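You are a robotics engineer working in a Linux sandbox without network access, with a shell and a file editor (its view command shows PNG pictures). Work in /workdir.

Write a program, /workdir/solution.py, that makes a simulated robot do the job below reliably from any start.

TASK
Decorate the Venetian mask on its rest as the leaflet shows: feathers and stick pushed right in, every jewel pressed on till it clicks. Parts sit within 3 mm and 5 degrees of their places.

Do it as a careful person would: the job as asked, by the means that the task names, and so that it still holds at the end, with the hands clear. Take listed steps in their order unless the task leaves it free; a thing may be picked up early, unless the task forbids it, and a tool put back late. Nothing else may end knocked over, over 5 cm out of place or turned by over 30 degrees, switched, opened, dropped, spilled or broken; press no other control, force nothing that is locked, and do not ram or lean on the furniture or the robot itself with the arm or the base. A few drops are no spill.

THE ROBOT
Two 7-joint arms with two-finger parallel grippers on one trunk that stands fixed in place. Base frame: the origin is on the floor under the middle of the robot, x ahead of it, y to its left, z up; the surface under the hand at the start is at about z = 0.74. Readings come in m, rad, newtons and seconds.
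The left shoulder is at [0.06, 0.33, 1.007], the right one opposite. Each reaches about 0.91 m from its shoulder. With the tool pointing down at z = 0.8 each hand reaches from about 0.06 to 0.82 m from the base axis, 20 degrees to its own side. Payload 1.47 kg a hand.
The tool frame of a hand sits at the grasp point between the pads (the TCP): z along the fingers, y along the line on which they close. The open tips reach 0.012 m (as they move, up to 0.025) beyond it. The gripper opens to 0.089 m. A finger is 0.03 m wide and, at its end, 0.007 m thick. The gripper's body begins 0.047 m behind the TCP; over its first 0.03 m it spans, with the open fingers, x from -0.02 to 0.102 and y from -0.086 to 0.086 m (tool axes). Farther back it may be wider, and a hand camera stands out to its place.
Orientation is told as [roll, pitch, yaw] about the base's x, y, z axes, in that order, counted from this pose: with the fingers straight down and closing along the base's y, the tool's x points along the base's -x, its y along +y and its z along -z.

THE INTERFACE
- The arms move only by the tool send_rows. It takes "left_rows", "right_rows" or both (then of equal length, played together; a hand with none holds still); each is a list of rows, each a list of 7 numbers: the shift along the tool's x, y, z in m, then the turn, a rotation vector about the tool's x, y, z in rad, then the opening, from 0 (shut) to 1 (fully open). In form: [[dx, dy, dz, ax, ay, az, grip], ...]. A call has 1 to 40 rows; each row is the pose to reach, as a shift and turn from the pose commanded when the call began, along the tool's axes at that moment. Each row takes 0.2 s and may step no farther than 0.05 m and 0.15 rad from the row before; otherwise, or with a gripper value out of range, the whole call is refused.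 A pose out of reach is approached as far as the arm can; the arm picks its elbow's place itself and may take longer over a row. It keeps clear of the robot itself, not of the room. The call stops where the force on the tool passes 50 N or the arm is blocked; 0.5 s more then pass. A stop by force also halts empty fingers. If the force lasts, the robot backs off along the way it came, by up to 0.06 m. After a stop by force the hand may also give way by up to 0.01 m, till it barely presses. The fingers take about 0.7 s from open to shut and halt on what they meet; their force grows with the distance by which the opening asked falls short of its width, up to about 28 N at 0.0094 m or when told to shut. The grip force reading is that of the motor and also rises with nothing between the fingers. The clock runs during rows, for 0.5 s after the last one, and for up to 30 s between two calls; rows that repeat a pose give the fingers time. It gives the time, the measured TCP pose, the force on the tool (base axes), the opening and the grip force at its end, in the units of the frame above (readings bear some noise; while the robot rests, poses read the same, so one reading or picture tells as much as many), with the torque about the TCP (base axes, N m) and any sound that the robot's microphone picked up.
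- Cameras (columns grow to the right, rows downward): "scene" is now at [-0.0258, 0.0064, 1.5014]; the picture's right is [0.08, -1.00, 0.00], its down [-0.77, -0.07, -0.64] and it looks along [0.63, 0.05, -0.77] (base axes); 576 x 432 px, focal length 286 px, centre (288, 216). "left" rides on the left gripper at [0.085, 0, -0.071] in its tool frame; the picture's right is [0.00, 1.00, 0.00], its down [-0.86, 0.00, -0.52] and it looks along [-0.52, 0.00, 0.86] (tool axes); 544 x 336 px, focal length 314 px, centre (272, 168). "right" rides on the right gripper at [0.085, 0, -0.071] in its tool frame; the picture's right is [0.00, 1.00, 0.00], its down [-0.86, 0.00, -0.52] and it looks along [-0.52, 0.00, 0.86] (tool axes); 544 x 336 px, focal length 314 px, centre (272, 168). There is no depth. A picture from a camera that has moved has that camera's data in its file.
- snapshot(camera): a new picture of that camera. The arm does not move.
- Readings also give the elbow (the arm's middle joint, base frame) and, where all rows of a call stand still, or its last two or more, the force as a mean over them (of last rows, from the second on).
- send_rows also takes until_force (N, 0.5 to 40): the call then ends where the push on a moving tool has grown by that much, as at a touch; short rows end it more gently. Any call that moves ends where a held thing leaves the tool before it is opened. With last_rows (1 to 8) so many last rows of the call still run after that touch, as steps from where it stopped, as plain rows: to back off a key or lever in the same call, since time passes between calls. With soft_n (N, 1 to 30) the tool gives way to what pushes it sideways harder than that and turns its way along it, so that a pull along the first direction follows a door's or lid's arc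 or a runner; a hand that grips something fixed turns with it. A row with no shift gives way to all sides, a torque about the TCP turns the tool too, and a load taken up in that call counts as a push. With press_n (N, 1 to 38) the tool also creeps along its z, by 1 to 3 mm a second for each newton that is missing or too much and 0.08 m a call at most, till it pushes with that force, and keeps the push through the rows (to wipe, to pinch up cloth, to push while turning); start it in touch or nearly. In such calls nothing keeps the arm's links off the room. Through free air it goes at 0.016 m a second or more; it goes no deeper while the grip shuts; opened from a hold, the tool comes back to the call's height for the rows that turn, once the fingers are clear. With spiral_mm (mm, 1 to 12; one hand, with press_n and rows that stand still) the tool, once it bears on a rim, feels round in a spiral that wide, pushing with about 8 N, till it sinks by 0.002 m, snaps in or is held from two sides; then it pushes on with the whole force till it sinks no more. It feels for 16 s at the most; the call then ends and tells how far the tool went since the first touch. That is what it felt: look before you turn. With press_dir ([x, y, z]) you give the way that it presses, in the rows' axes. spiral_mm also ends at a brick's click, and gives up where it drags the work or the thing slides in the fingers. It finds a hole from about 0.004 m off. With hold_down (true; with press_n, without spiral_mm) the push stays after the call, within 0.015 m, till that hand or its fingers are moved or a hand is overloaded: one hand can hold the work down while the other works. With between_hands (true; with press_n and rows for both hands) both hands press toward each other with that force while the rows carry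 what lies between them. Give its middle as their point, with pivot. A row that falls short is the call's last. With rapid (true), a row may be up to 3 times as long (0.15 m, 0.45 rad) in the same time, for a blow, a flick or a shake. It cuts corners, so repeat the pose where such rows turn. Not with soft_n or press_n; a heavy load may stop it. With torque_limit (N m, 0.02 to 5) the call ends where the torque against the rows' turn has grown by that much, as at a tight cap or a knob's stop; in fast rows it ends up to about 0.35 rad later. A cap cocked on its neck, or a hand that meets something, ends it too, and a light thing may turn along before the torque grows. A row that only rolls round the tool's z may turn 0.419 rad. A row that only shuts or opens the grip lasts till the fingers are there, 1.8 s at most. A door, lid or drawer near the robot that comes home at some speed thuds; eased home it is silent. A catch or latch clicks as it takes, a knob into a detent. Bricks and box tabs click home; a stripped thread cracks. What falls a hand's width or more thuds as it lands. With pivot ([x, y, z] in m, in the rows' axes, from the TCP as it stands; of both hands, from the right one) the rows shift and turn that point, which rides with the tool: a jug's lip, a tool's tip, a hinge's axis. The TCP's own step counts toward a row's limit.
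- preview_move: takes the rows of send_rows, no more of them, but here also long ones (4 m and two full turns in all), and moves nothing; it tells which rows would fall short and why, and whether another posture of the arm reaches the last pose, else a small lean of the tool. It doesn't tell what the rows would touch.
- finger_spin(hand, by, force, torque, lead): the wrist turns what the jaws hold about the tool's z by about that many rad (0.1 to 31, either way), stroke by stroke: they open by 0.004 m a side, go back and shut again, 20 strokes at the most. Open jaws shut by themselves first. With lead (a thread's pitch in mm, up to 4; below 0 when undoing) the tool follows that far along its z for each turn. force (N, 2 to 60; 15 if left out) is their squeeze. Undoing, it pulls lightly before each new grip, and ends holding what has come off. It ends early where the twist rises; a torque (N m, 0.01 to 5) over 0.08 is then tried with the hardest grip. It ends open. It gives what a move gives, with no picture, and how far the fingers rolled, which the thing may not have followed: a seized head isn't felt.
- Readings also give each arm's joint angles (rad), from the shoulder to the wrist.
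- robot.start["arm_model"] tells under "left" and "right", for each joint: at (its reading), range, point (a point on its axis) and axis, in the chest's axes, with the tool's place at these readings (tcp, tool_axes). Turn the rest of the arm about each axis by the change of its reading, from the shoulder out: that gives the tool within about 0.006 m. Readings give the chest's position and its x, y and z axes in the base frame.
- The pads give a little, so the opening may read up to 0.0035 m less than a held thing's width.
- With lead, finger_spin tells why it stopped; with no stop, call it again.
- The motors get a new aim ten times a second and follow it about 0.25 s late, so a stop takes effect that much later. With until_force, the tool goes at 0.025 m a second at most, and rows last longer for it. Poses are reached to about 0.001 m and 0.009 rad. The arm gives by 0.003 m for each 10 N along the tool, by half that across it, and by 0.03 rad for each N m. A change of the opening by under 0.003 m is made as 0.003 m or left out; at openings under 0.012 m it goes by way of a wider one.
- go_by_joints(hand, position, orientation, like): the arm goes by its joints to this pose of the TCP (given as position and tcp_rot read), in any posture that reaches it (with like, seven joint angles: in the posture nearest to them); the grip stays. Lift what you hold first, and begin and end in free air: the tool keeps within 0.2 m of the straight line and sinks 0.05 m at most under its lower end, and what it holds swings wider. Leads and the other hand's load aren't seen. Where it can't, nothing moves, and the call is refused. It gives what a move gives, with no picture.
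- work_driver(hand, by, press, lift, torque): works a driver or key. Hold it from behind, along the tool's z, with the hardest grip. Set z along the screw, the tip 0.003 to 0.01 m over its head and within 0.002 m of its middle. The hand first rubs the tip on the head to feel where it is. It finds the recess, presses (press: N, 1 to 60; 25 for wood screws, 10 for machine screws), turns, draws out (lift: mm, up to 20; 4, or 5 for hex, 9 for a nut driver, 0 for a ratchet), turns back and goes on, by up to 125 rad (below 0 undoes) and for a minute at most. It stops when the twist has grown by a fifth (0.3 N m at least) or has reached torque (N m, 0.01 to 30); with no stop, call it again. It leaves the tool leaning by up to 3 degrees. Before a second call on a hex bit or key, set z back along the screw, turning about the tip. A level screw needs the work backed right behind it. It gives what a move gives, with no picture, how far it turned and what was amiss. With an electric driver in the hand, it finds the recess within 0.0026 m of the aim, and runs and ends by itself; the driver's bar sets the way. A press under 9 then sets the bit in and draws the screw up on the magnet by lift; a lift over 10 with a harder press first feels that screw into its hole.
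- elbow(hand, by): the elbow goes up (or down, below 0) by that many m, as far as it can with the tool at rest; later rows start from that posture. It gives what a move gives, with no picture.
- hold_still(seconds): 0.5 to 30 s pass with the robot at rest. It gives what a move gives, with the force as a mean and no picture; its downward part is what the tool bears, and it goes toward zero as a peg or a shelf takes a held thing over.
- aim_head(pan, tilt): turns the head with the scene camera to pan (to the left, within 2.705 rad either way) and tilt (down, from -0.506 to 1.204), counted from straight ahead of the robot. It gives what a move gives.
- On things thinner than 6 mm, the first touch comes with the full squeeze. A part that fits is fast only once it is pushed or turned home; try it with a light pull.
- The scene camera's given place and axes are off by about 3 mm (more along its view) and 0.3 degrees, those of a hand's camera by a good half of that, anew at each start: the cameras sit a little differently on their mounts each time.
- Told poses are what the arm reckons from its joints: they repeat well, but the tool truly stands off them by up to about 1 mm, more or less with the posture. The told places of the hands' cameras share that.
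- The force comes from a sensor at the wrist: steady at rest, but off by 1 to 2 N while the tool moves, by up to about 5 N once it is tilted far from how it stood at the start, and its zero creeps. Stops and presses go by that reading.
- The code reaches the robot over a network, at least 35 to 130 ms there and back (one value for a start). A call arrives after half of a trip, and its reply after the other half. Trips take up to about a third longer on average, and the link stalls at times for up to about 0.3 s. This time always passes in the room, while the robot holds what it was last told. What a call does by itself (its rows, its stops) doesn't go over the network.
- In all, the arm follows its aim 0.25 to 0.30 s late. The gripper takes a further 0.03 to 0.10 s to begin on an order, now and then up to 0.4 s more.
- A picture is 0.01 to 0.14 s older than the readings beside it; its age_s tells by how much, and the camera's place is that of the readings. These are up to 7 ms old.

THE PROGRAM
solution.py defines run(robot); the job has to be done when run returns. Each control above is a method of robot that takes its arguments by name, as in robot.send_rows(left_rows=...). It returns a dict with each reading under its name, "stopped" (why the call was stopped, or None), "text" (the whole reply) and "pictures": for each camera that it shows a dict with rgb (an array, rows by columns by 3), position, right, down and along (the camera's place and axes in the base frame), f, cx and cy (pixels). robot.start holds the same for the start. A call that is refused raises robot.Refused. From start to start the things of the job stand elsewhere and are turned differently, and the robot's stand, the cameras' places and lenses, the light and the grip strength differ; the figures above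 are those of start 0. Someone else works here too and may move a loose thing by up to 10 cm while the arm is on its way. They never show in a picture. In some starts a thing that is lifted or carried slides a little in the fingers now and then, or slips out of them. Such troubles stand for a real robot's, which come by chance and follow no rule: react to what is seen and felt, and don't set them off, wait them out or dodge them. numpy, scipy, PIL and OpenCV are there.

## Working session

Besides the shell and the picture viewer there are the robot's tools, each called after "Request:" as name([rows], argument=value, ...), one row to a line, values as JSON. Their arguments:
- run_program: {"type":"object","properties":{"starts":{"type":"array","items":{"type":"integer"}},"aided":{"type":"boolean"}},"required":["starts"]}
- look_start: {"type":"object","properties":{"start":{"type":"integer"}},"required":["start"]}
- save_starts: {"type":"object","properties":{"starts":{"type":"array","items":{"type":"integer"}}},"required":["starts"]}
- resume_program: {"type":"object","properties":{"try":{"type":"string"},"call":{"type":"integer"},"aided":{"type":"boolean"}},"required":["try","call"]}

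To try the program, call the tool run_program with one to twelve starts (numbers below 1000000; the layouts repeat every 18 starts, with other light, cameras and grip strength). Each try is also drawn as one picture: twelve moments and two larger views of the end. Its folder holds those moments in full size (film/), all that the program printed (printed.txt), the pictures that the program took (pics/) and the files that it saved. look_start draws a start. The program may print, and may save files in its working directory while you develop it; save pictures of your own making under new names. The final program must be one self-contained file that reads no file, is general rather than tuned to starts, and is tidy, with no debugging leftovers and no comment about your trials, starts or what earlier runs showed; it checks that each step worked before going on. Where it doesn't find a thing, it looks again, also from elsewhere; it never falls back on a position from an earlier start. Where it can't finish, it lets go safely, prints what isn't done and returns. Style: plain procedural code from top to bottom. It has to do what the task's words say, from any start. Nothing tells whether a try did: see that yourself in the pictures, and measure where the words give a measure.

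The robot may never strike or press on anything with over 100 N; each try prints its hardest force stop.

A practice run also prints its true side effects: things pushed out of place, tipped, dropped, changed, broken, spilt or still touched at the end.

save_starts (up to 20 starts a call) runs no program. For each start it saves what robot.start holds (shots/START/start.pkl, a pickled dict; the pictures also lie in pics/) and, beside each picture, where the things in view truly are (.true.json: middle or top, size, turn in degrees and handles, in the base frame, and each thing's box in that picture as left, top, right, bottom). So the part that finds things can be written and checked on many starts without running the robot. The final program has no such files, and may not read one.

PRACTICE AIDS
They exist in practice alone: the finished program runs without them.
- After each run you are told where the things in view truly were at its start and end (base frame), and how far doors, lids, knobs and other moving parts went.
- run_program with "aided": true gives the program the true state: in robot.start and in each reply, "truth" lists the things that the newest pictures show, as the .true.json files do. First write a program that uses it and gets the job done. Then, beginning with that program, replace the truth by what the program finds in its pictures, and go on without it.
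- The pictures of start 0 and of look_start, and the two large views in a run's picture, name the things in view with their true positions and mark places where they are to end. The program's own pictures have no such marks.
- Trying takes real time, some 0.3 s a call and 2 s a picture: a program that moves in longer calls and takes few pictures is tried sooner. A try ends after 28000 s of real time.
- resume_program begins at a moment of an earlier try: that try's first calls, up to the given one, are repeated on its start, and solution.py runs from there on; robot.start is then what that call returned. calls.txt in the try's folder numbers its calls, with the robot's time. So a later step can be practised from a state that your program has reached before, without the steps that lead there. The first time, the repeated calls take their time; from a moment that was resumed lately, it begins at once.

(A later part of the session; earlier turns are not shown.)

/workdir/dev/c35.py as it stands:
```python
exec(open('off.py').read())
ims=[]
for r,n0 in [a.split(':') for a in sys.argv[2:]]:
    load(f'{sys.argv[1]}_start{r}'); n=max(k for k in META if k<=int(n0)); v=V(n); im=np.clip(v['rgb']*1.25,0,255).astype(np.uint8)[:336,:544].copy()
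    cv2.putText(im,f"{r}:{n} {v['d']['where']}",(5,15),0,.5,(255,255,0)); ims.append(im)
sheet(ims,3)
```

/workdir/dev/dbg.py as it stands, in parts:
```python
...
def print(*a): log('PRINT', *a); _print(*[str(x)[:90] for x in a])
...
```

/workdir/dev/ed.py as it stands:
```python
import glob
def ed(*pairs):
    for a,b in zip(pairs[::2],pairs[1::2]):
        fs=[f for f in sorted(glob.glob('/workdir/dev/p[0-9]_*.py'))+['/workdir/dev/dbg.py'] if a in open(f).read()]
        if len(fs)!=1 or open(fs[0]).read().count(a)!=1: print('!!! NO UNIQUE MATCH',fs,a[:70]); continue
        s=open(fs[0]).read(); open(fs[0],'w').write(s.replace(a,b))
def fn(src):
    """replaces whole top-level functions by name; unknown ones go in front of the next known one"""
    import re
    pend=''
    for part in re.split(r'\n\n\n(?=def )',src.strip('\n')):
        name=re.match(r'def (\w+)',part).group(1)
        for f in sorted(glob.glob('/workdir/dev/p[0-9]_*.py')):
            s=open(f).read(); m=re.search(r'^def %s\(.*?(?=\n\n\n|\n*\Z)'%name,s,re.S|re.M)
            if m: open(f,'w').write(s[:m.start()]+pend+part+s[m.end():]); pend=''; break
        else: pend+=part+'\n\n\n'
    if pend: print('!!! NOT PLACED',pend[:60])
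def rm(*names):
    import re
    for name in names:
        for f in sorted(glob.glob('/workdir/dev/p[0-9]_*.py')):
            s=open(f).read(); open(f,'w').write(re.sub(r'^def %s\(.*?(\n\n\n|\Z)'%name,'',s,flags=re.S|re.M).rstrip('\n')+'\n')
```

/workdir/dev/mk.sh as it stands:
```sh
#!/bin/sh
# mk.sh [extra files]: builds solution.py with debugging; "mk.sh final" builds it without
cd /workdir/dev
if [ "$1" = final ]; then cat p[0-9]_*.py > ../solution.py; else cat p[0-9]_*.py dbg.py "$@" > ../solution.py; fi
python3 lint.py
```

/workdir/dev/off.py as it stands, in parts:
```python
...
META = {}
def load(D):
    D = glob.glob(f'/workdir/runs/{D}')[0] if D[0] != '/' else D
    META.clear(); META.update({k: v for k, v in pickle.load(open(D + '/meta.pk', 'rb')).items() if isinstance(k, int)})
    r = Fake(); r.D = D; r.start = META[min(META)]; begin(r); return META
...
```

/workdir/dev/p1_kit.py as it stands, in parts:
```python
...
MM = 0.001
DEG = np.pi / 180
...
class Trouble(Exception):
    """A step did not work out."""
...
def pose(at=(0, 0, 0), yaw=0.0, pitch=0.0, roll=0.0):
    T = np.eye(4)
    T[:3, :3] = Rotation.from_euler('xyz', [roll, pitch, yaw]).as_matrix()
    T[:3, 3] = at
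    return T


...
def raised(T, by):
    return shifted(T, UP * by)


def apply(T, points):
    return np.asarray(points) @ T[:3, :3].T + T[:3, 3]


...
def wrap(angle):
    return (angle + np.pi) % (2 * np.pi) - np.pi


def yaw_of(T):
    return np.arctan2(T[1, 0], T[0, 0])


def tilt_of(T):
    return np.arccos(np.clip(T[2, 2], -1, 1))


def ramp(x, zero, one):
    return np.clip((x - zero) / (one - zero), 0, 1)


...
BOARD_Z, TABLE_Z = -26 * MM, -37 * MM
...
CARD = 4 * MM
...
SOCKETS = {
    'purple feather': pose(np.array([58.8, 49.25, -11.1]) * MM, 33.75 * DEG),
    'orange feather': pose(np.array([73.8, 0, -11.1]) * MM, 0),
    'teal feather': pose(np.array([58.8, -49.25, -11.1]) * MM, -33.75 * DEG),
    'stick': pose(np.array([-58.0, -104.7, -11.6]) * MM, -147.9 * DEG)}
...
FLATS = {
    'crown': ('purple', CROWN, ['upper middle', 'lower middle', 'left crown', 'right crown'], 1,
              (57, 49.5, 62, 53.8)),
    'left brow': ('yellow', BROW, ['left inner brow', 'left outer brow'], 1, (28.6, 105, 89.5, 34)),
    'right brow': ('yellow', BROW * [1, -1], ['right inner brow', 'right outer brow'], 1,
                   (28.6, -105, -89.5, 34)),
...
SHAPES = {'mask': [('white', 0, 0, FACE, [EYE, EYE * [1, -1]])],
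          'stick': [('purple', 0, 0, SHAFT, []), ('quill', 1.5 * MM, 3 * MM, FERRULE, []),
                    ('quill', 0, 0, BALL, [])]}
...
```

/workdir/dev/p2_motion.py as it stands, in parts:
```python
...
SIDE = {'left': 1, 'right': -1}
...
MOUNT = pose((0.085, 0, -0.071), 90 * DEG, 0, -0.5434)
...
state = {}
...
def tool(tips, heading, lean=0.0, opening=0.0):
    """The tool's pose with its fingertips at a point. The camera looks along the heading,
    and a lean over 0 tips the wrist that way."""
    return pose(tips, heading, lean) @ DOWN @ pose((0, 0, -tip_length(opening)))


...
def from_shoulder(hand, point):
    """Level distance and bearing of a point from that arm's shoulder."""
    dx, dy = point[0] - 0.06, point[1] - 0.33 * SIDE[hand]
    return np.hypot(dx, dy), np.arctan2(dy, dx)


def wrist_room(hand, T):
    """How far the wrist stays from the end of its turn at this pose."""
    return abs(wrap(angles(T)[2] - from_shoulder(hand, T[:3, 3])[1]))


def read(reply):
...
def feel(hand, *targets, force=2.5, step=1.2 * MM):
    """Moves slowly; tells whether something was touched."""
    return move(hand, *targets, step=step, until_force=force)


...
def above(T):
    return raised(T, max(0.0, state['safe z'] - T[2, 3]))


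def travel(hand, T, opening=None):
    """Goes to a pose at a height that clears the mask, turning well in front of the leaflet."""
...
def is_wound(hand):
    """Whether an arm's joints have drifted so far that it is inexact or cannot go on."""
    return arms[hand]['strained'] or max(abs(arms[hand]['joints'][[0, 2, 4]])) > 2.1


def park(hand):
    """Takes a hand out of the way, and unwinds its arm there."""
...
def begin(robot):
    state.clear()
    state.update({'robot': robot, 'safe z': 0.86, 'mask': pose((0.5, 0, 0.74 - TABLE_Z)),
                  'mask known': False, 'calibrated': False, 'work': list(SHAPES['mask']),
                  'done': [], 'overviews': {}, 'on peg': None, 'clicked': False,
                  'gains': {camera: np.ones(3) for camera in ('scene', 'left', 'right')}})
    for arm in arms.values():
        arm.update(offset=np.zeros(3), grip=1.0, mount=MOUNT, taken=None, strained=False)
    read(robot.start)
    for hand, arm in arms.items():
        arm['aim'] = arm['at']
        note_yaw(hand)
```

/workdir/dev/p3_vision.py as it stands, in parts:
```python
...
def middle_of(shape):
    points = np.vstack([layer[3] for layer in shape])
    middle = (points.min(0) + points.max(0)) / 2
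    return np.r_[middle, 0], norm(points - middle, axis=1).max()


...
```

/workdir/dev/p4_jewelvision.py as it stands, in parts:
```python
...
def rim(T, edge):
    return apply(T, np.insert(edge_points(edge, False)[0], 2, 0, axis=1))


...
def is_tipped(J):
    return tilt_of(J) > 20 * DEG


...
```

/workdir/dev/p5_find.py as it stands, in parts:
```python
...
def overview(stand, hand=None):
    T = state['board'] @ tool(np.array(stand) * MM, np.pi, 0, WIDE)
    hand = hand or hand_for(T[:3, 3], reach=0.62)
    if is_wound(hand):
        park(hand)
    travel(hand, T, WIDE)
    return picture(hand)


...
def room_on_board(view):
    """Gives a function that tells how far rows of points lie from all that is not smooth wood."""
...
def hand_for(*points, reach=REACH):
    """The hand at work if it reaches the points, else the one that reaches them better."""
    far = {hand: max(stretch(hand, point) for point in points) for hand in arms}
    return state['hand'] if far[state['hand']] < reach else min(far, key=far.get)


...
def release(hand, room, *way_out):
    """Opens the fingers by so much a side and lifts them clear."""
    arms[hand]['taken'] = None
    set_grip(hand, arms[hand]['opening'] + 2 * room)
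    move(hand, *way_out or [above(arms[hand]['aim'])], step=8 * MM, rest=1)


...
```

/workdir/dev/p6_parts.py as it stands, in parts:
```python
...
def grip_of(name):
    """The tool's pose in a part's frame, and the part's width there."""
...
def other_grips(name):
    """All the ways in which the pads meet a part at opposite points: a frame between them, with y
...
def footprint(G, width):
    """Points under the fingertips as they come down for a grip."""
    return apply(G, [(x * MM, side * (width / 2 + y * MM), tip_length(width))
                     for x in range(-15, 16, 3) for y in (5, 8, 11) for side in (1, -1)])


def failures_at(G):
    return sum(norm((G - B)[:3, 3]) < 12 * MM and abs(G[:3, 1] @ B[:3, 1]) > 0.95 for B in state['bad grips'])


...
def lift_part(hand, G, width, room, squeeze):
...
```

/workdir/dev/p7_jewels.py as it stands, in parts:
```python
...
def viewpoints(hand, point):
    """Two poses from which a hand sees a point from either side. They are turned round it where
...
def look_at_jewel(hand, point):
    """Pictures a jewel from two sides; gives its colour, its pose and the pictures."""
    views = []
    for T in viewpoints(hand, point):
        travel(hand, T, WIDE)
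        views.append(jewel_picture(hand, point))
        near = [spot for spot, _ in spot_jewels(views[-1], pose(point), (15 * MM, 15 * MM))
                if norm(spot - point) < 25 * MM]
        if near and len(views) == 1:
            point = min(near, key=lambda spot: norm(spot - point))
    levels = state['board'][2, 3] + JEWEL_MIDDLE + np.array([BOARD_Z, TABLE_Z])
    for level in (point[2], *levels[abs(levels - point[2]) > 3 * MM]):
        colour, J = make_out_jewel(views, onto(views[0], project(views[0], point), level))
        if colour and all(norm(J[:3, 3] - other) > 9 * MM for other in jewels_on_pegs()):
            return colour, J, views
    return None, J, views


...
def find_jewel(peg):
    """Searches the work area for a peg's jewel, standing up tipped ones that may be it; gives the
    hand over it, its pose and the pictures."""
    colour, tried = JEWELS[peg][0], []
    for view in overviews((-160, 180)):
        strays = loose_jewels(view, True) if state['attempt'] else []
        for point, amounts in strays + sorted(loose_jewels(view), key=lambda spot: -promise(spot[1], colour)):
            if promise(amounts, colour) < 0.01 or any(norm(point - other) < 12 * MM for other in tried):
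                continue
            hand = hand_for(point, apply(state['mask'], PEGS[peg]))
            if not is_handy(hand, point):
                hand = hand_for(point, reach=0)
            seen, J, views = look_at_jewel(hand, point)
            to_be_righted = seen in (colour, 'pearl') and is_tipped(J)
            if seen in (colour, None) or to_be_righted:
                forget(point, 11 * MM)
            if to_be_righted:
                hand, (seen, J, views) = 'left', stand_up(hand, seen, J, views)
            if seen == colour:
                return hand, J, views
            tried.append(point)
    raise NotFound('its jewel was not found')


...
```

```bash
cd /workdir/runs; sed -n '/^\[441\] STEP/,/^\[616\]/p' 027_start119/log.txt | cut -c1-170 | head -90
```

```text
[441] STEP right crown t 829.8 cpu 21
[445]   jewel green 2 0.74 (-202.0 131.9 -30.6) moved (-0.0 -0.1 -0.8) tilt 0 az 0 err (-0.1 0.5 0.2) green T0
[448]   jewel green 3 0.73 (-201.9 131.9 -30.7) moved (0.0 -0.0 -0.1) tilt 0 az 0 err (-0.1 0.5 0.1) green T0
[450]     mv l 2.5 (-211.9 128.5 -12.3) F (0.0 0.4 0.3) w 21.1 T
[452]   take left (-211.6 129.1 -10.1 -0.2 0.0 -164.8) off (-0.0 -0.2 3.4) w 14.0 13.9 25.1
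[454] CHAOS right crown (-167.6 96.2 58.2)
[454] PRINT right crown: it slipped out of the fingers
[460]   jewel green 2 0.75 (-114.0 107.4 -19.6) moved (-0.2 0.0 -0.8) tilt 0 az 0 err (-0.1 0.1 0.2) green T0
[463]   jewel green 3 0.75 (-114.0 107.4 -19.6) moved (-0.0 0.1 0.0) tilt 0 az 0 err (-0.1 0.2 0.2) green T0
[465]     mv l 2.5 (-121.2 106.9 -1.4) F (-0.6 0.4 -0.1) w 20.5 T
[467]   take left (-120.8 107.2 0.8 0.1 0.0 179.6) off (0.1 -0.2 3.3) w 14.0 13.9 25.3
[471]   fit work 1 0.83 (0.2 1.7 -0.0 0.0 0.0 -0.1)
[473]     mv l 3 (37.0 -43.3 31.9) F (0.0 0.9 0.4) w 13.9 T
[474]     mv l 28 (36.3 -42.2 29.0) F (1.7 -2.4 -0.1) w 13.9 T
[479]     mv l 2.5 (37.0 -36.2 41.5) F (-0.2 0.4 0.3) w 0.0 T
[480]     mv l 39 (35.7 -35.2 40.4) F (-1.4 1.3 2.5) w 0.0 T heard: snap
[481] STEP left crown t 899.1 cpu 24
[485]   jewel blue 2 0.79 (-214.1 152.6 -31.0) moved (0.0 -0.2 0.2) tilt 180 az 0 err (0.7 0.2 -0.2) green T180
[502]   jewel pearl 2 0.00 (-138.6 -356.3 -21.8) moved (0.4 -0.1 -2.1) tilt 105 az 5 err (77.2 -508.5 9.0) green T180
[502]   jewel red 2 0.00 (-138.8 -356.2 -21.7) moved (0.1 -0.5 -1.5) tilt 110 az 9 err (77.0 -508.5 9.1) green T180
[502]   jewel pearl 2 0.00 (-142.2 -360.3 -30.1) moved (-0.2 1.8 0.4) tilt 118 az 4 err (73.7 -512.6 0.7) green T180
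[502]   jewel red 2 0.00 (-141.9 -360.6 -30.4) moved (-0.2 0.9 0.5) tilt 112 az 8 err (73.9 -512.9 0.4) green T180
[506]   jewel pearl 2 0.00 (-144.0 -254.8 -20.8) moved (0.2 0.7 -1.7) tilt 110 az 7 err (71.6 -407.1 10.0) green T180
[506]   jewel red 2 0.00 (-144.1 -254.1 -21.6) moved (-0.2 0.8 -1.6) tilt 108 az 7 err (71.5 -406.4 9.2) green T180
[506]   jewel pearl 2 0.00 (-147.3 -250.0 -30.6) moved (0.7 -0.6 0.4) tilt 108 az -7 err (68.3 -402.3 0.2) green T180
[506]   jewel red 2 0.00 (-146.5 -249.9 -29.6) moved (0.9 -0.5 1.2) tilt 107 az 6 err (69.1 -402.1 1.2) green T180
[512] PRINT left crown: the left arm fell short
[514]     JOINTS left (3.1 -1.3 -1.6 1.3 -1.3 1.6 1.3) (0.5 -0.9 -1.0 2.3 -0.7 1.5 -1.4) None dt 3.8
[521]   jewel teal 2 0.76 (-159.3 318.8 -18.7) moved (-0.0 -0.1 -0.2) tilt 0 az 0 err (-0.8 166.5 1.1) blue  T0
[526]   jewel pearl 2 0.00 (-41.4 -296.1 -21.5) moved (0.4 0.6 0.2) tilt 0 az 0 err (118.3 -448.2 -1.7) blue  T0
[526]   jewel pearl 2 0.00 (-44.2 -290.6 -32.0) moved (0.4 0.3 0.7) tilt 0 az 0 err (115.5 -442.7 -12.2) blue  T0
[532]   jewel pearl 2 0.00 (-139.0 -356.0 -21.9) moved (0.1 0.1 -2.2) tilt 109 az 8 err (20.8 -508.3 -2.1) blue  T0
[532]   jewel red 2 0.00 (-139.1 -356.1 -21.4) moved (-0.0 -0.4 -1.2) tilt 110 az 9 err (20.7 -508.4 -1.5) blue  T0
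[532]   jewel pearl 2 0.00 (-142.1 -360.6 -29.6) moved (-0.1 1.5 0.8) tilt 120 az -2 err (17.7 -512.9 -9.8) blue  T0
[532]   jewel red 2 0.00 (-142.4 -360.7 -30.8) moved (-0.3 0.9 0.5) tilt 111 az 8 err (17.4 -513.0 -11.0) blue  T0
[536]   jewel pearl 2 0.01 (-143.9 -255.5 -19.6) moved (-0.5 -0.3 0.1) tilt 0 az 0 err (15.7 -407.8 0.2) blue  T0
[536]   jewel pearl 2 0.00 (-146.3 -250.0 -30.1) moved (0.7 -0.4 0.3) tilt 107 az 5 err (13.3 -402.3 -10.3) blue  T0
[536]   jewel red 2 0.00 (-146.1 -249.9 -30.1) moved (0.6 -0.5 0.9) tilt 107 az 6 err (13.5 -402.2 -10.3) blue  T0
[543]   jewel blue 2 0.80 (-214.1 152.6 -31.2) moved (0.0 -0.2 -0.1) tilt 180 az 0 err (0.7 0.2 -0.4) green T180
[552] PRINT left crown: the left arm fell short
[554]     JOINTS left (3.1 -1.3 -1.6 1.3 -1.3 1.6 1.3) (0.5 -0.9 -1.0 2.3 -0.7 1.5 -1.4) None dt 4.0
[561]   jewel teal 2 0.73 (-159.5 318.9 -19.6) moved (0.0 -0.1 -0.3) tilt 0 az 0 err (-1.0 166.6 0.2) blue  T0
[566]   jewel pearl 2 0.00 (-42.1 -299.0 -19.6) moved (-0.9 -0.2 0.3) tilt 103 az 37 err (72.6 -451.1 0.2) blue  T0
[566]   jewel red 2 0.00 (-41.3 -298.2 -20.7) moved (-0.3 0.2 -0.2) tilt 102 az 41 err (73.4 -450.3 -0.9) blue  T0
[566]   jewel pearl 2 0.00 (-47.3 -295.9 -30.8) moved (-0.3 -0.0 0.5) tilt 104 az 40 err (67.4 -448.0 -11.0) blue  T0
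[566]   jewel red 2 0.00 (-46.8 -295.4 -31.3) moved (0.1 0.2 -0.0) tilt 103 az 40 err (67.9 -447.5 -11.5) blue  T0
[572]   jewel pearl 2 0.00 (-135.7 -252.4 -21.7) moved (-1.2 -0.1 -1.8) tilt 104 az 38 err (-21.1 -404.6 -1.9) blue  T0
[572]   jewel red 2 0.00 (-135.5 -252.1 -22.0) moved (-1.1 0.1 -1.5) tilt 107 az 44 err (-20.9 -404.4 -2.2) blue  T0
[572]   jewel pearl 2 0.00 (-140.0 -250.6 -29.3) moved (0.1 -1.1 1.6) tilt 106 az 42 err (19.6 -402.8 -9.5) blue  T0
[572]   jewel red 2 0.00 (-140.2 -249.8 -31.0) moved (-0.3 -0.5 0.4) tilt 104 az 42 err (19.4 -402.0 -11.1) blue  T0
[576]   jewel pearl 2 0.00 (-138.0 -357.3 -21.5) moved (-0.6 -0.4 -0.9) tilt 0 az 0 err (21.8 -509.6 -1.7) blue  T0
[576]   jewel pearl 2 0.00 (-137.4 -362.0 -30.6) moved (-0.9 1.8 0.2) tilt 106 az 36 err (22.4 -514.2 -10.8) blue  T0
[576]   jewel red 2 0.00 (-137.5 -361.6 -30.8) moved (-1.2 1.8 0.5) tilt 109 az 44 err (22.4 -513.9 -11.0) blue  T0
[583]   jewel blue 2 0.90 (-214.3 152.8 -31.6) moved (-0.0 0.0 -0.0) tilt 180 az 0 err (0.5 0.4 -0.8) green T180
[601]   jewel pearl 2 0.00 (-43.1 -222.2 -20.3) moved (0.1 -0.4 -0.1) tilt 107 az 43 err (71.4 -374.3 -0.5) blue  T0
[601]   jewel red 2 0.00 (-43.3 -221.7 -20.0) moved (-0.2 0.1 0.5) tilt 108 az 43 err (71.3 -373.7 -0.2) blue  T0
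[601]   jewel pearl 2 0.00 (-50.3 -218.7 -31.1) moved (-0.7 0.1 1.2) tilt 0 az 0 err (64.2 -370.8 -11.3) blue  T0
[616] PRINT left crown: its jewel was not found
```

```bash
cd /workdir/runs; sed -n '/^\[128\] CHAOS/,/^\[290\]/p' 027_start109/log.txt | grep -v "  mv " | cut -c1-150 | head -90; cd ../dev; python3 c35.py 027 109:133 109:150 109:170 109:182 109:200 109:222 109:246 119:454 119:486
```

```text
[128] CHAOS crown (83.1 246.5 58.1)
[128] PRINT crown: it slipped out of the fingers
[130]   search crown 0.93 (36.4 275.7 -13.0 0.0 0.0 -0.0)
[130]   fit crown 1 0.78 (36.6 274.5 -11.0 -0.7 -0.1 1.2)
[132]   search crown 0.76 (36.6 274.5 -11.0 0.0 0.0 1.2)
[132]   fit crown 1 0.94 (36.6 274.4 -11.8 -1.7 -0.5 1.4)
[132]   search crown 0.76 (36.6 274.5 -11.0 0.0 0.0 1.2)
[132]   fit crown 1 0.94 (36.6 274.4 -11.9 -1.9 -0.5 1.4)
[132]   search crown 0.57 (27.9 269.2 9.0 0.0 0.0 1.2)
[132]   fit crown 1 0.94 (36.6 274.4 -11.8 -1.9 -0.5 1.4)
[134]   fit crown 2 0.95 (36.7 274.4 -12.2 -2.0 -0.6 1.4)
[134]   fit crown 1 0.96 (36.7 274.3 -12.2 -2.0 -0.6 1.4)
[139] PRINT crown: the grip missed
[142]   search crown 0.93 (39.1 274.3 -13.0 0.0 0.0 -0.0)
[142]   fit crown 1 0.79 (39.4 274.5 -11.7 -0.7 -0.1 -0.5)
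[144]   search crown 0.77 (39.5 274.5 -11.7 0.0 0.0 -0.5)
[144]   fit crown 1 0.94 (39.5 274.5 -11.8 -1.8 -0.4 -0.3)
[144]   search crown 0.77 (39.5 274.5 -11.7 0.0 0.0 -0.5)
[144]   fit crown 1 0.94 (39.5 274.6 -11.7 -1.9 -0.4 -0.3)
[144]   search crown 0.58 (30.5 269.4 8.3 0.0 0.0 -0.5)
[144]   fit crown 1 0.93 (39.5 274.5 -11.6 -1.9 -0.3 -0.3)
[146]   fit crown 2 0.95 (39.5 274.6 -11.8 -2.0 -0.5 -0.4)
[146]   fit crown 1 0.96 (39.6 274.6 -11.8 -2.0 -0.5 -0.4)
[156]   take left (91.8 340.4 8.5 -1.0 0.0 71.6) off (-0.1 0.3 2.8) w 34.9 34.7 18.0
[163] PRINT crown: it had to be laid on the bare board first
[165]   search crown 0.76 (-171.1 -52.7 -13.0 0.0 0.0 15.0)
[165]   fit crown 1 0.36 (-174.0 -56.9 -15.6 0.2 -0.0 15.7)
[167]   search crown 0.90 (-173.0 -50.2 -13.0 0.0 0.0 15.0)
[167]   fit crown 1 0.33 (-171.3 -51.6 -9.4 0.2 0.0 16.4)
[169]   search crown 0.77 (-114.6 -83.6 -13.0 0.0 0.0 105.0)
[169]   fit crown 1 0.26 (-115.4 -84.2 -10.5 0.1 0.1 103.6)
[171]   search crown 0.10 (-272.2 85.9 -13.0 0.0 0.0 105.0)
[171]   fit crown 1 0.00 (-272.2 85.9 -13.0 0.0 0.0 105.0)
[174]   search crown 0.67 (-164.4 -55.0 -13.0 0.0 0.0 15.0)
[174]   fit crown 1 0.55 (-168.1 -52.8 -14.6 0.1 0.1 14.3)
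[176]   search crown 0.71 (-172.0 -43.1 -14.6 0.0 0.0 8.3)
[176]   fit crown 1 0.40 (-171.0 -44.5 -14.6 0.7 2.2 8.4)
[176]   search crown 0.71 (-172.0 -43.1 -14.6 0.0 0.0 8.3)
[176]   fit crown 1 0.91 (-168.2 -52.5 -3.8 7.3 10.6 14.6)
[176]   search crown 0.54 (-178.8 -52.9 5.4 0.0 0.0 8.3)
[176]   fit crown 1 0.90 (-168.2 -52.6 -3.6 7.4 10.6 14.6)
[178]   fit crown 2 0.93 (-168.3 -52.5 -3.0 7.4 10.8 14.7)
[178]   fit crown 1 0.98 (-168.2 -52.4 -3.0 7.4 10.8 14.7)
[188]   take right (-100.8 -99.3 2.1 -6.8 -0.1 -51.3) off (0.4 0.2 3.9) w 35.0 35.3 17.7
[195] PRINT crown: it had to be laid on the bare board first
[197]   search crown 0.85 (-88.1 101.2 -13.0 0.0 0.0 -165.0)
[197]   fit crown 1 0.44 (-88.9 98.6 -16.3 0.1 0.1 -166.3)
[199]   search crown 0.70 (-87.7 93.5 -16.3 0.0 0.0 -169.3)
[199]   fit crown 1 0.86 (-90.8 100.8 -7.1 5.3 8.6 -164.2)
[199]   search crown 0.70 (-87.7 93.5 -16.3 0.0 0.0 -169.3)
[199]   fit crown 1 0.94 (-90.4 101.5 -3.5 5.7 10.4 -163.8)
[199]   search crown 0.53 (-79.7 98.1 3.7 0.0 0.0 -172.3)
[199]   fit crown 1 0.94 (-90.3 101.5 -3.4 5.7 10.4 -163.8)
[201]   fit crown 2 0.95 (-90.5 101.4 -3.8 5.7 10.3 -163.8)
[201]   fit crown 1 0.97 (-90.6 101.3 -3.9 5.7 10.3 -163.9)
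[211]   take right (-159.2 146.5 3.6 -7.0 0.1 130.2) off (0.2 -0.1 4.0) w 35.0 35.3 17.8
[218] PRINT crown: it had to be laid on the bare board first
[220]   search crown 0.87 (-91.2 -144.9 -13.0 0.0 0.0 -160.0)
[220]   fit crown 1 0.45 (-95.6 -145.3 -17.2 -0.2 -0.0 -158.9)
[223]   search crown 0.68 (-90.4 -151.3 -17.2 0.0 0.0 -164.9)
[223]   fit crown 1 0.94 (-88.8 -148.7 -10.4 -10.1 -1.8 -164.4)
[223]   search crown 0.68 (-90.4 -151.3 -17.2 0.0 0.0 -164.9)
[223]   fit crown 1 0.98 (-88.6 -148.8 -9.8 -11.2 -1.7 -164.5)
[223]   search crown 0.59 (-85.4 -147.5 2.8 0.0 0.0 -164.9)
[223]   fit crown 1 0.97 (-88.6 -148.8 -9.7 -11.2 -1.6 -164.5)
[225]   fit crown 2 0.97 (-88.7 -149.0 -9.9 -11.2 -1.7 -164.6)
[225]   fit crown 1 0.97 (-88.8 -149.0 -9.9 -11.2 -1.7 -164.6)
[235]   take right (-120.1 -225.4 2.3 -5.1 0.0 -92.4) off (0.4 -0.1 4.1) w 34.9 35.3 17.7
[242] PRINT crown: it had to be laid on the bare board first
[244]   search crown 0.85 (-88.1 95.2 -13.0 0.0 0.0 -170.0)
[244]   fit crown 1 0.42 (-88.1 95.6 -14.2 0.1 0.1 -169.5)
[246]   search crown 0.68 (-87.8 94.2 -14.2 0.0 0.0 -169.5)
[246]   fit crown 1 0.86 (-90.8 99.8 -7.1 5.3 8.4 -165.3)
[246]   search crown 0.68 (-87.8 94.2 -14.2 0.0 0.0 -169.5)
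[246]   fit crown 1 0.93 (-90.5 100.4 -3.8 5.6 10.3 -164.9)
[246]   search crown 0.51 (-86.0 108.4 5.8 0.0 0.0 -163.5)
[246]   fit crown 1 0.93 (-90.5 100.5 -3.6 5.7 10.3 -164.8)
[248]   fit crown 2 0.95 (-90.6 100.2 -4.2 5.6 10.1 -165.0)
[248]   fit crown 1 0.97 (-90.7 100.2 -4.2 5.6 10.1 -165.0)
[258]   take right (-158.3 147.1 3.1 -6.8 0.1 128.9) off (0.3 0.2 3.5) w 35.0 35.3 17.6
[265] PRINT crown: it had to be laid on the bare board first
[267]   search crown 0.90 (-90.1 -60.1 -13.0 0.0 0.0 165.0)
[267]   fit crown 1 0.60 (-87.6 -62.9 -5.5 -0.5 -0.1 163.5)
[269]   search crown 0.70 (-89.1 -62.5 -5.5 0.0 0.0 163.5)
[269]   fit crown 1 0.53 (-88.2 -62.0 -9.0 -5.3 -2.8 163.5)
[269]   search crown 0.70 (-89.1 -62.5 -5.5 0.0 0.0 163.5)
[269]   fit crown 1 0.99 (-89.3 -62.5 -18.7 -8.5 -10.4 163.1)
[269]   search crown 0.53 (-79.4 -60.5 14.5 0.0 0.0 169.5)
[269]   fit crown 1 0.18 (-78.9 -58.6 1.6 7.2 -10.5 171.1)
[271]   fit crown 2 0.96 (-89.3 -62.6 -18.3 -8.6 -10.3 163.1)
```

View /workdir/pics/a.png

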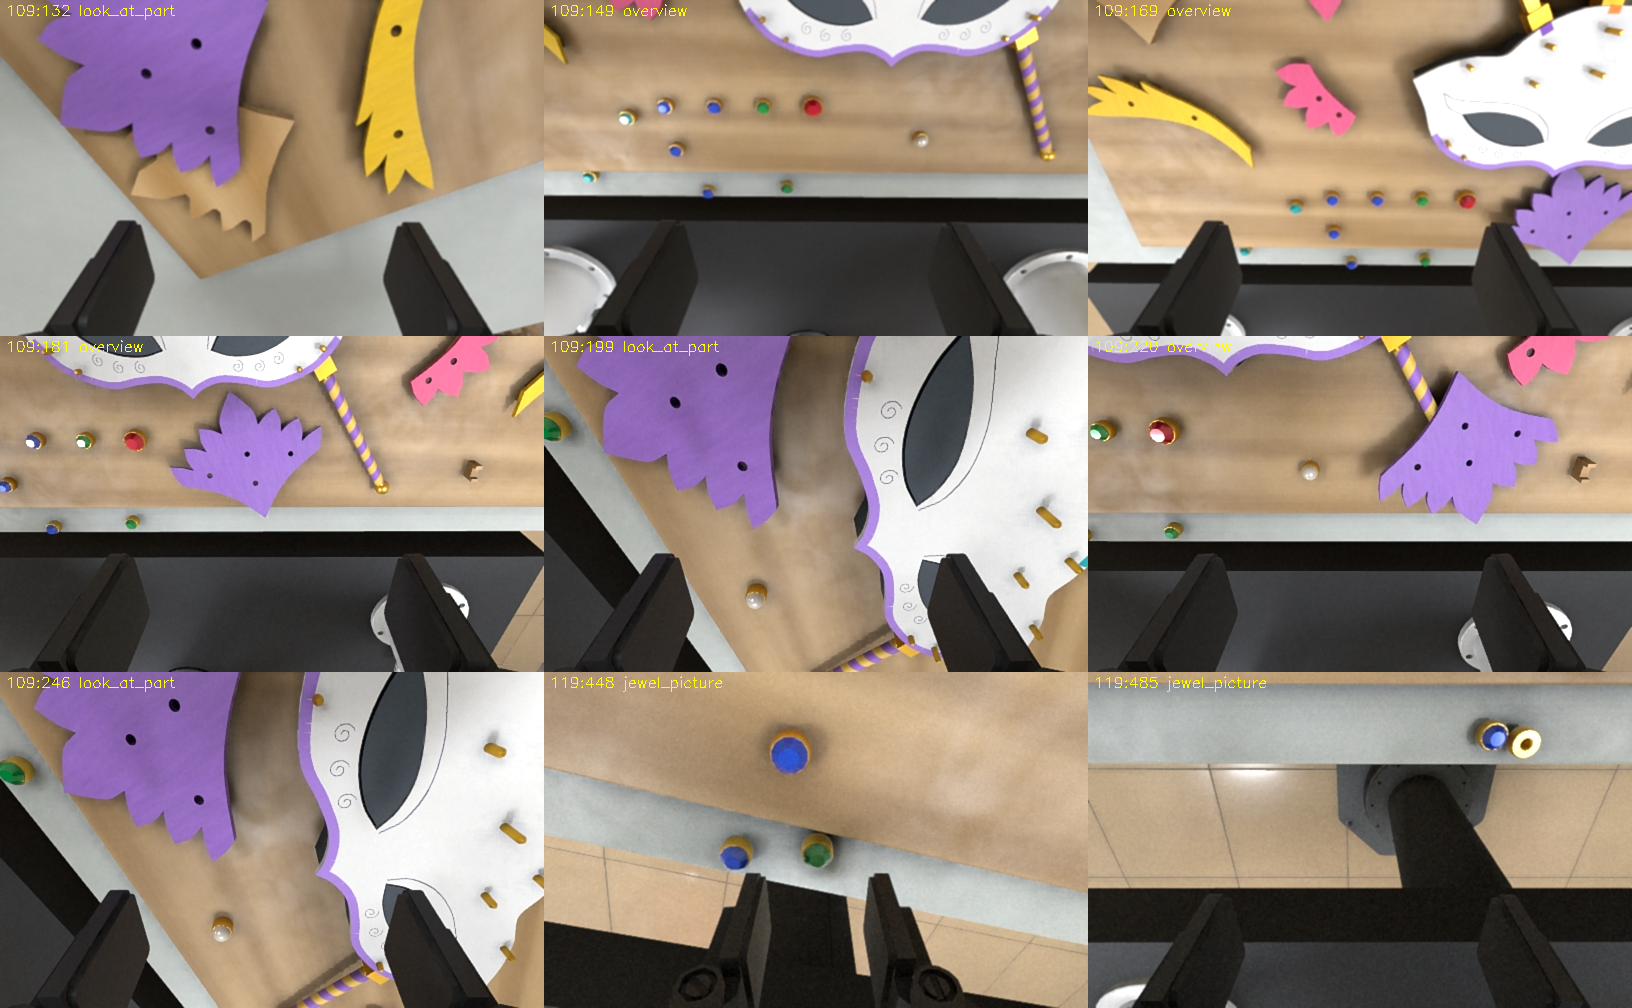

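```bash
cd /workdir/dev; cat off.py
```

```text
# offline harness: loads the solution's parts and replays saved pictures: load(run dir); V(call number)
import glob, pickle, time, os, sys
from PIL import Image
for _f in sorted(glob.glob('/workdir/dev/p[0-9]_*.py')): exec(compile(open(_f).read(), _f, 'exec'))
np.set_printoptions(precision=2, suppress=True, linewidth=170)
class Fake:
    def snapshot(s, camera): return {'pictures': {camera: s.d['pic']}}
META = {}
def load(D):
    D = glob.glob(f'/workdir/runs/{D}')[0] if D[0] != '/' else D
    META.clear(); META.update({k: v for k, v in pickle.load(open(D + '/meta.pk', 'rb')).items() if isinstance(k, int)})
    r = Fake(); r.D = D; r.start = META[min(META)]; begin(r); return META
def V(n):
    d = META[n]; r = state['robot']; d['pic']['rgb'] = cv2.imread(f'{r.D}/v{n:03d}.png')[..., ::-1]; r.d = d
    for h in arms: arms[h]['offset'] = d['offsets'][h]
    read(d); state['gains'][d['cam']] = d['gains']; state.update({k: d[k] for k in ('mask', 'board', 'done')})
    state['work'] = SHAPES['mask'] + [(FLATS[f][0], FLATS[f][3] * CARD, CARD, FLATS[f][1], []) for f in d['done'] if f in FLATS]
    if d['cam'] != 'scene': arms[d['cam']]['mount'] = d['mount']
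    v = picture(d['cam']); v['d'] = d; return v
def save(a, n='a'):
    Image.fromarray(np.clip(a, 0, 255).astype(np.uint8)).save(f'/workdir/pics/{n}.png')
for _f in glob.glob('/workdir/pics/a.png'): os.remove(_f)
def sheet(ims, cols, n='a'):
    H = max(i.shape[0] for i in ims); W = max(i.shape[1] for i in ims)
    ims = [np.pad(i, ((0, H - i.shape[0]), (0, W - i.shape[1]), (0, 0))) for i in ims]
    while len(ims) % cols: ims.append(ims[0] * 0)
    save(np.vstack([np.hstack(ims[i:i + cols]) for i in range(0, len(ims), cols)]), n)
def draw(v, shape, T, sc=1, im=None):
    if im is None: im = cv2.resize(np.clip(v['rgb'] * (.6 + .4 * v['clear'][..., None]) + 40 * (1 - v['clear'][..., None]), 0, 255).astype(np.uint8), None, fx=sc, fy=sc, interpolation=cv2.INTER_CUBIC)
    r = match_edges(v, shape, T, 2); e = misfit(v, T, r)
    for p, ee, s in zip(project(v, apply(T, r[:, :3])), e, r[:, 7]):
        cv2.circle(im, tuple(np.int32(np.round((p + .5) * sc - .5))), 1 if sc > 1 else 0, (0, 255, 0) if abs(ee) < 1.2 and s > .3 else (255, 0, 0), -1)
    return im
def jdraw(vs, c, T, gain=1.3):
    o = []
    for v in vs:
        p = jewel_patch(v, T[:3, 3]); im = cv2.resize(np.clip(sample(v['rgb'], p['pixels']) * gain, 0, 255).astype(np.uint8), None, fx=2.5, fy=2.5, interpolation=cv2.INTER_CUBIC)
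        for sh in draw_jewel(p, c, T):
            cv2.drawContours(im, cv2.findContours(np.uint8(cv2.resize(np.float32(sh), None, fx=2.5, fy=2.5) > .5), cv2.RETR_LIST, 1)[0], -1, (255, 0, 255), 1)
        o.append(im)
    return np.hstack(o)
def six(T): u = untwist(T); return np.r_[u[:3] * 1e3, u[3:] / DEG]
TRUE = {0:(.477,.13),1:(.427,-.07),2:(.527,-.02),3:(.527,-.07),4:(.477,.08),5:(.577,.03),6:(.527,.03),7:(.577,.03),8:(.527,.03),9:(.477,.08),10:(.577,-.07),11:(.527,-.07),12:(.527,-.02),13:(.477,.08),14:(.477,.08),15:(.477,-.02),16:(.427,-.07),17:(.527,.03)}
```

```bash
cd /workdir/dev; cat > c51.py <<'E'
exec(open('off.py').read())
load('027_start119')
for n in sorted(META):
    if 484<n<556 or 615<n<630 or 700<n<720:
        d=META[n]; h=d['cam']
        if h=='scene': continue
        print(n,d['where'],h,np.round((np.array(d[h+'_position'])-d['board'][:3,3])*1e3),'yaw',round(d[h+'_tcp_rot'][2]/DEG),np.round(d[h+'_joint angles'],1),round(from_shoulder(h,d[h+'_position'])[0],2))
E
python3 c51.py; sed -n '509,515p;623,628p' ../runs/027_start119/calls.txt | cut -c1-220; grep -c "fell short" ../runs/02[57]_start*/log.txt
```

```text
485 jewel_picture left [-263.  231.   57.] yaw 180 [ 1.2 -0.6 -0.6  2.9 -0.4  0.8  1. ] 0.26
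487 overview left [-126.  119.  133.] yaw 180 [ 1.3 -0.  -0.7  2.2 -0.   0.9  0.7] 0.44
489 overview left [-127.  270.  132.] yaw 180 [ 1.2 -0.4 -0.8  2.5 -0.3  1.   0.6] 0.36
491 overview left [-11. 171. 163.] yaw 180 [ 1.3  0.2 -0.9  1.9  0.2  1.1  0.3] 0.51
493 overview left [-92. 429. 232.] yaw 180 [ 1.  -0.6 -0.9  2.2 -0.4  1.3  0.3] 0.38
495 overview left [-125.  -81.  133.] yaw 180 [ 1.4  0.5 -0.5  1.6  0.3  1.1  0.8] 0.59
498 overview right [ -10. -170.  163.] yaw -180 [ 0.9  0.  -0.7  2.1  0.   1.   0.2] 0.47
500 jewel_picture right [-185. -277.   58.] yaw 180 [ 0.6 -0.5 -0.7  2.8 -0.5  0.8  0.3] 0.28
502 jewel_picture right [-183. -436.   58.] yaw 180 [ 0.5 -0.4 -1.1  2.7 -0.6  0.8 -0.1] 0.33
504 jewel_picture right [-181. -333.   57.] yaw 180 [ 0.5 -0.5 -0.9  2.8 -0.6  0.8  0.2] 0.3
506 jewel_picture right [-182. -175.   58.] yaw 180 [ 0.8 -0.4 -0.6  2.8 -0.3  0.7  0.5] 0.3
509 overview left [ 84. 269. 201.] yaw 180 [ 2.5 -0.6 -2.   1.6 -0.5  1.3  0.6] 0.57
511 jewel_picture left [ 20. 112.  57.] yaw 180 [ 2.9 -0.7 -2.1  1.8 -0.7  1.   1. ] 0.57
516 overview right [ 70.  -0. 203.] yaw -180 [ 1.   0.6 -0.8  1.4  0.4  1.3  0.2] 0.6
519 jewel_picture left [-203.  391.   59.] yaw 180 [ 0.4 -0.6 -0.5  2.9 -0.4  0.8  0.3] 0.26
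521 jewel_picture left [-202.  233.   60.] yaw 180 [ 0.7 -0.3 -0.2  2.8 -0.1  0.7  0.6] 0.31
524 jewel_picture right [ -87. -378.   57.] yaw -180 [ 1.3 -0.5 -1.6  2.4 -0.7  0.8  0.2] 0.4
526 jewel_picture right [ -87. -218.   58.] yaw -180 [ 1.5 -0.4 -1.4  2.5 -0.6  0.8  0.5] 0.38
528 overview right [ -10. -170.  162.] yaw -180 [ 1.9 -0.3 -1.6  2.1 -0.4  1.1  0.5] 0.47
530 jewel_picture right [-184. -277.   58.] yaw -180 [ 0.9 -0.8 -1.1  2.8 -0.8  0.9  0.6] 0.28
532 jewel_picture right [-184. -437.   58.] yaw -180 [ 0.7 -0.8 -1.3  2.6 -1.   1.   0.2] 0.33
534 jewel_picture right [-182. -334.   58.] yaw -180 [ 0.8 -0.8 -1.1  2.8 -0.9  1.   0.4] 0.29
536 jewel_picture right [-181. -174.   58.] yaw -180 [ 1.2 -0.6 -1.   2.8 -0.7  0.8  0.8] 0.3
539 overview left [-12. 169. 162.] yaw 180 [ 1.1  0.2 -0.7  1.9  0.1  1.1  0.4] 0.51
541 jewel_picture left [-267.  230.   59.] yaw 180 [ 1.1 -0.5 -0.4  2.9 -0.3  0.8  0.9] 0.26
543 jewel_picture left [-267.   69.   59.] yaw 180 [ 1.3 -0.1 -0.3  2.5 -0.   0.7  1. ] 0.39
546 overview right [  86. -270.  201.] yaw -180 [ 2.1 -0.8 -1.7  1.6 -0.8  1.4  0.5] 0.55
549 overview left [ 84. 269. 202.] yaw -180 [ 2.4 -0.7 -1.9  1.6 -0.7  1.4  0.7] 0.57
551 jewel_picture left [ 21. 112.  58.] yaw -180 [ 2.8 -0.8 -2.   1.7 -0.8  1.1  1.1] 0.57
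616 overview left [-91. 429. 232.] yaw -180 [ 1.3 -0.8 -1.   2.2 -0.7  1.5  0.6] 0.38
619 overview right [ -88. -430.  232.] yaw 180 [ 1.2 -0.9 -1.1  2.1 -0.8  1.6  0.3] 0.42
621 overview right [-125. -280.  131.] yaw -180 [ 1.2 -0.9 -1.1  2.5 -0.8  1.3  0.6] 0.34
623 overview right [-125.  -81.  132.] yaw -180 [ 1.8 -0.6 -1.2  2.4 -0.6  1.1  1. ] 0.39
625 jewel_picture right [-202.   62.   57.] yaw -143 [ 2.6 -0.5 -1.7  2.4 -0.6  0.8  0.7] 0.42
703 jewel_picture left [-153.  402.   59.] yaw 150 [ 1.5 -1.6 -1.3  2.6 -1.3  1.7  0.4] 0.31
705 jewel_picture left [-235.  264.   58.] yaw 150 [ 1.8 -1.5 -1.3  2.8 -1.3  1.6  0.9] 0.27
708 jewel_picture right [-121. -344.   58.] yaw 150 [ 1.2 -1.1 -1.4  2.5 -1.1  1.2  1.1] 0.36
710 jewel_picture right [ -39. -205.   58.] yaw 150 [ 1.8 -0.9 -1.6  2.3 -1.1  1.2  1.4] 0.43
712 overview right [  86. -270.  201.] yaw 180 [ 2.1 -1.  -1.5  1.6 -1.   1.6  0.6] 0.55
714 overview right [-125.  -81.  132.] yaw 180 [ 2.  -0.9 -1.3  2.4 -0.9  1.3  1.2] 0.39
716 jewel_picture right [-291.  106.   59.] yaw 150 [ 2.7 -0.5 -1.6  2.4 -0.7  0.9  2.2] 0.41
509 952.3 s snapshot
510 954.8 s send_rows
511 954.8 s snapshot
512 956.5 s send_rows
513 957.3 s send_rows
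514 961.1 s go_by_joints
515 966.5 s send_rows
623 1185.6 s snapshot
624 1188.2 s send_rows
625 1188.3 s snapshot
626 1190.1 s send_rows
627 1195.3 s send_rows
628 1197.1 s go_by_joints
../runs/025_start100/log.txt:0
../runs/025_start102/log.txt:1
../runs/025_start103/log.txt:0
../runs/025_start104/log.txt:0
../runs/025_start106/log.txt:1
../runs/025_start107/log.txt:0
../runs/025_start91/log.txt:0
../runs/025_start94/log.txt:0
../runs/025_start95/log.txt:0
../runs/025_start96/log.txt:0
../runs/025_start97/log.txt:0
../runs/025_start99/log.txt:1
../runs/027_start109/log.txt:1
../runs/027_start110/log.txt:0
../runs/027_start111/log.txt:0
../runs/027_start112/log.txt:0
../runs/027_start116/log.txt:0
../runs/027_start117/log.txt:0
../runs/027_start118/log.txt:0
../runs/027_start119/log.txt:10
../runs/027_start120/log.txt:0
../runs/027_start123/log.txt:0
../runs/027_start125/log.txt:0
../runs/027_start126/log.txt:0
```

```bash
cd /workdir/dev; mkdir -p bak8; cp p[0-9]_*.py dbg.py bak8/; cat > e4.py <<'E'
from ed import *
fn('''
def free_grip(hand, name, T, goal):
    """The grip for which the fingers have the most room where a part lies, and the width there.
    The hand keeps clear of the leaflet and of its wrist's limit, also with the part at its goal."""
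    middle = apply(T, middle_of(SHAPES[name])[0])
    room = room_on_board(overview(apply(inv(state['board']), middle) / MM + (-20, 0, 150), hand))

    def upright(frame, width):
        x, y, z = (T @ frame)[:3, 1]
        return (pose((T @ frame)[:3, 3], np.arctan2(-x, y), 0, np.arcsin(z))
                @ tool((0, 0, -5 * MM), 0, 0, width)), width

    def is_awkward(G):
        return (inv(state['board']) @ G @ MOUNT)[0, 3] > 140 * MM or wrist_room(hand, G) < 15 * DEG

    def cost(grip):
        G, width = grip
        crowding = ramp(room(footprint(G, width)[None]), 4 * MM, 0).mean()
        lopsided = 2 * abs(G[2, 1]) + 2 * norm(G[:2, 3] - middle[:2])
        return crowding + lopsided + failures_at(G) + (is_awkward(G) or is_awkward(goal @ inv(T) @ G))

    return min((upright(*grip) for grip in other_grips(name)), key=cost)


def bare_place(hand, name, T, fingers):
    """The place in front of the mask where a part and the fingers round it have the most room."""
    room = room_on_board(overview((-100, 60 * SIDE[hand], 170), hand))
    middle = middle_of(SHAPES[name])[0]
    edge = np.vstack([rim(np.eye(4), layer[3])[::2] for layer in SHAPES[name]])
    inside = [middle + (edge[::2] - middle) * share for share in (0.25, 0.5, 0.75) if name in FLATS]
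    points = np.vstack([edge, *inside, fingers, footprint(*grip_of(name))])
    places = [state['board'] @ pose((x * MM, y * MM, BOARD_Z + CARD), yaw * DEG) @ pose(-middle)
              for x in range(-160, -99, 10) for y in range(-160, 161, 10) for yaw in range(0, 360, 15)]
    crowding = ramp(room(np.array([apply(P, points) for P in places])), 12 * MM, 0).mean(1)
    turns = np.array([abs(wrap(yaw_of(P) - yaw_of(T))) for P in places])
    return places[np.argmin(crowding + 0.02 * turns)]


def set_aside(name, T):
    """Lays a part where it can be gripped in the usual way: where that has worked before, or else
    on the bare board."""
    home, middle = state['homes'].pop(name, T), middle_of(SHAPES[name])[0]
    hand = hand_for(apply(T, middle), apply(home, middle), reach=0.62)
    G, width = free_grip(hand, name, T, home)
    place = bare_place(hand, name, T, footprint(inv(T) @ G, width)) if home is T else home
    travel(hand, above(G), width + 8 * MM)
    down = place @ inv(T) @ lift_part(hand, G, width, 4 * MM, min(width, 6 * MM))
    travel(hand, raised(down, 20 * MM))
    feel(hand, raised(down, -4 * MM), step=2 * MM)
    release(hand, 4 * MM)
    state['bad grips'].clear()


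def pick_part(hand, name, T):
    """Grips a part and lifts it a little; gives its pose in the tool's frame."""
    grip, width = grip_of(name)
    if tilt_of(T) > 8 * DEG or failures_at(T @ grip):
        set_aside(name, T)
        raise Trouble('it had to be laid straight first')
    squeeze = 8 * MM if name in SOCKETS else 5.5 * MM
    held = inv(lift_part(hand, T @ grip, width, 5 * MM, squeeze)) @ T
    held[1, 3] = inv(grip)[1, 3]
    if name in FLATS:
        state['homes'].setdefault(name, T)
    return held
''')
ed("'done': [], 'overviews': {}, 'on peg'", "'done': [], 'homes': {}, 'overviews': {}, 'on peg'",
"to_be_righted = seen in (colour, 'pearl') and is_tipped(J)", "to_be_righted = seen is not None and is_tipped(J)",
"""    views = []
    for T in viewpoints(hand, point):""", """    if is_wound(hand):
        park(hand)
    views = []
    for T in viewpoints(hand, point):""")
E
python3 e4.py; ./mk.sh final; cat c29.py | head -60
```

```text
1630 lines
from off import *
import off
load('022_start49'); pic=off.picture; Q=[]
def VV(n):
    off.picture=pic; v=V(n); off.picture=lambda h: dict(Q[0],clear=Q[0]['clear'].copy()); state.update({'safe z':state['board'][2,3]+.058,'hand':'left','attempt':1,'bad grips':[]}); return v
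def mv(hand,*t,opening=None,step=0,rest=0,**o):
    a=arms[hand]
    if t: a['at']=a['aim']=t[-1]
    if opening is not None: a['grip']=opening/WIDE; a['opening']=max(opening,W[0])
    if SHOW[0] and t: print('  mv',hand[0],np.r_[(inv(state['board'])@t[-1])[:3,3]*1e3,angles(t[-1])/DEG].round(0),*o.values())
    return o.get('until_force',5)!=5
off.move=mv; off.park=lambda h:None; W=[.014]; SHOW=[0]
vs=[VV(318),VV(320)]; c,J=make_out_jewel(vs,apply(state['board'],(-.1557,.2819,-.02)))
Q[:]=[VV(299)]; print('spot',six(inv(state['board'])@free_spot('left')))
Q[:]=[vs[1]]; print(shift_jewel('left',c,J,vs)); turn_jewel('left',c,J,vs); SHOW[0]=0
for k,d in META.items():
    if k>300 and d['where'] in('overviews','set_jewel'):
        v=VV(k); pass
for k,d in META.items():
    if d['where']=='check_part' and d['name'] in SOCKETS:
        pass
load('022_start48'); Q[:]=[VV(166)]; SHOW[0]=1
W[0]=.034; off.take=lambda h,G,*a: (mv(h,G),G)[1]; t=time.time(); set_aside('right','right brow',state['board']@pose((-.0445,-.2391,-.0245),0,10.7*DEG,-8.2*DEG))
print(time.time()-t)
for a in (0,2,4,6):
    state['attempt']=a
    for p in ((.231,.233,.75),(.21,.33,.75),(.35,.1,.75)): print(a,[(round(from_shoulder('left',T[:3,3])[0],3),round(angles(T)[2]/DEG)) for T in viewpoints('left',np.array(p))],end=' ')
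    print()
```

```bash
cd /workdir/dev; cat > c52.py <<'E'
exec(open('off.py').read())
# how often is the arm wound at first jewel picture in normal runs?
for D in sorted(glob.glob('/workdir/runs/025_start*')):
    load(D); w=0; t=0
    for n in sorted(META):
        d=META[n]; h=d['cam']
        if d['where']=='jewel_picture':
            t+=1; w+=max(abs(np.array(d[h+'_joint angles'])[[0,2,4]]))>2.1
    print(D[-8:],w,t, open(D+'/log.txt').read().count('JOINTS'))
E
python3 c52.py
```

```text
start100 0 38 1
start102 18 108 4
start103 1 40 1
start104 0 38 1
start106 3 33 2
start107 0 32 2
_start91 0 33 1
_start94 4 44 3
_start95 7 41 1
_start96 0 36 1
_start97 0 40 0
_start99 7 69 2
```

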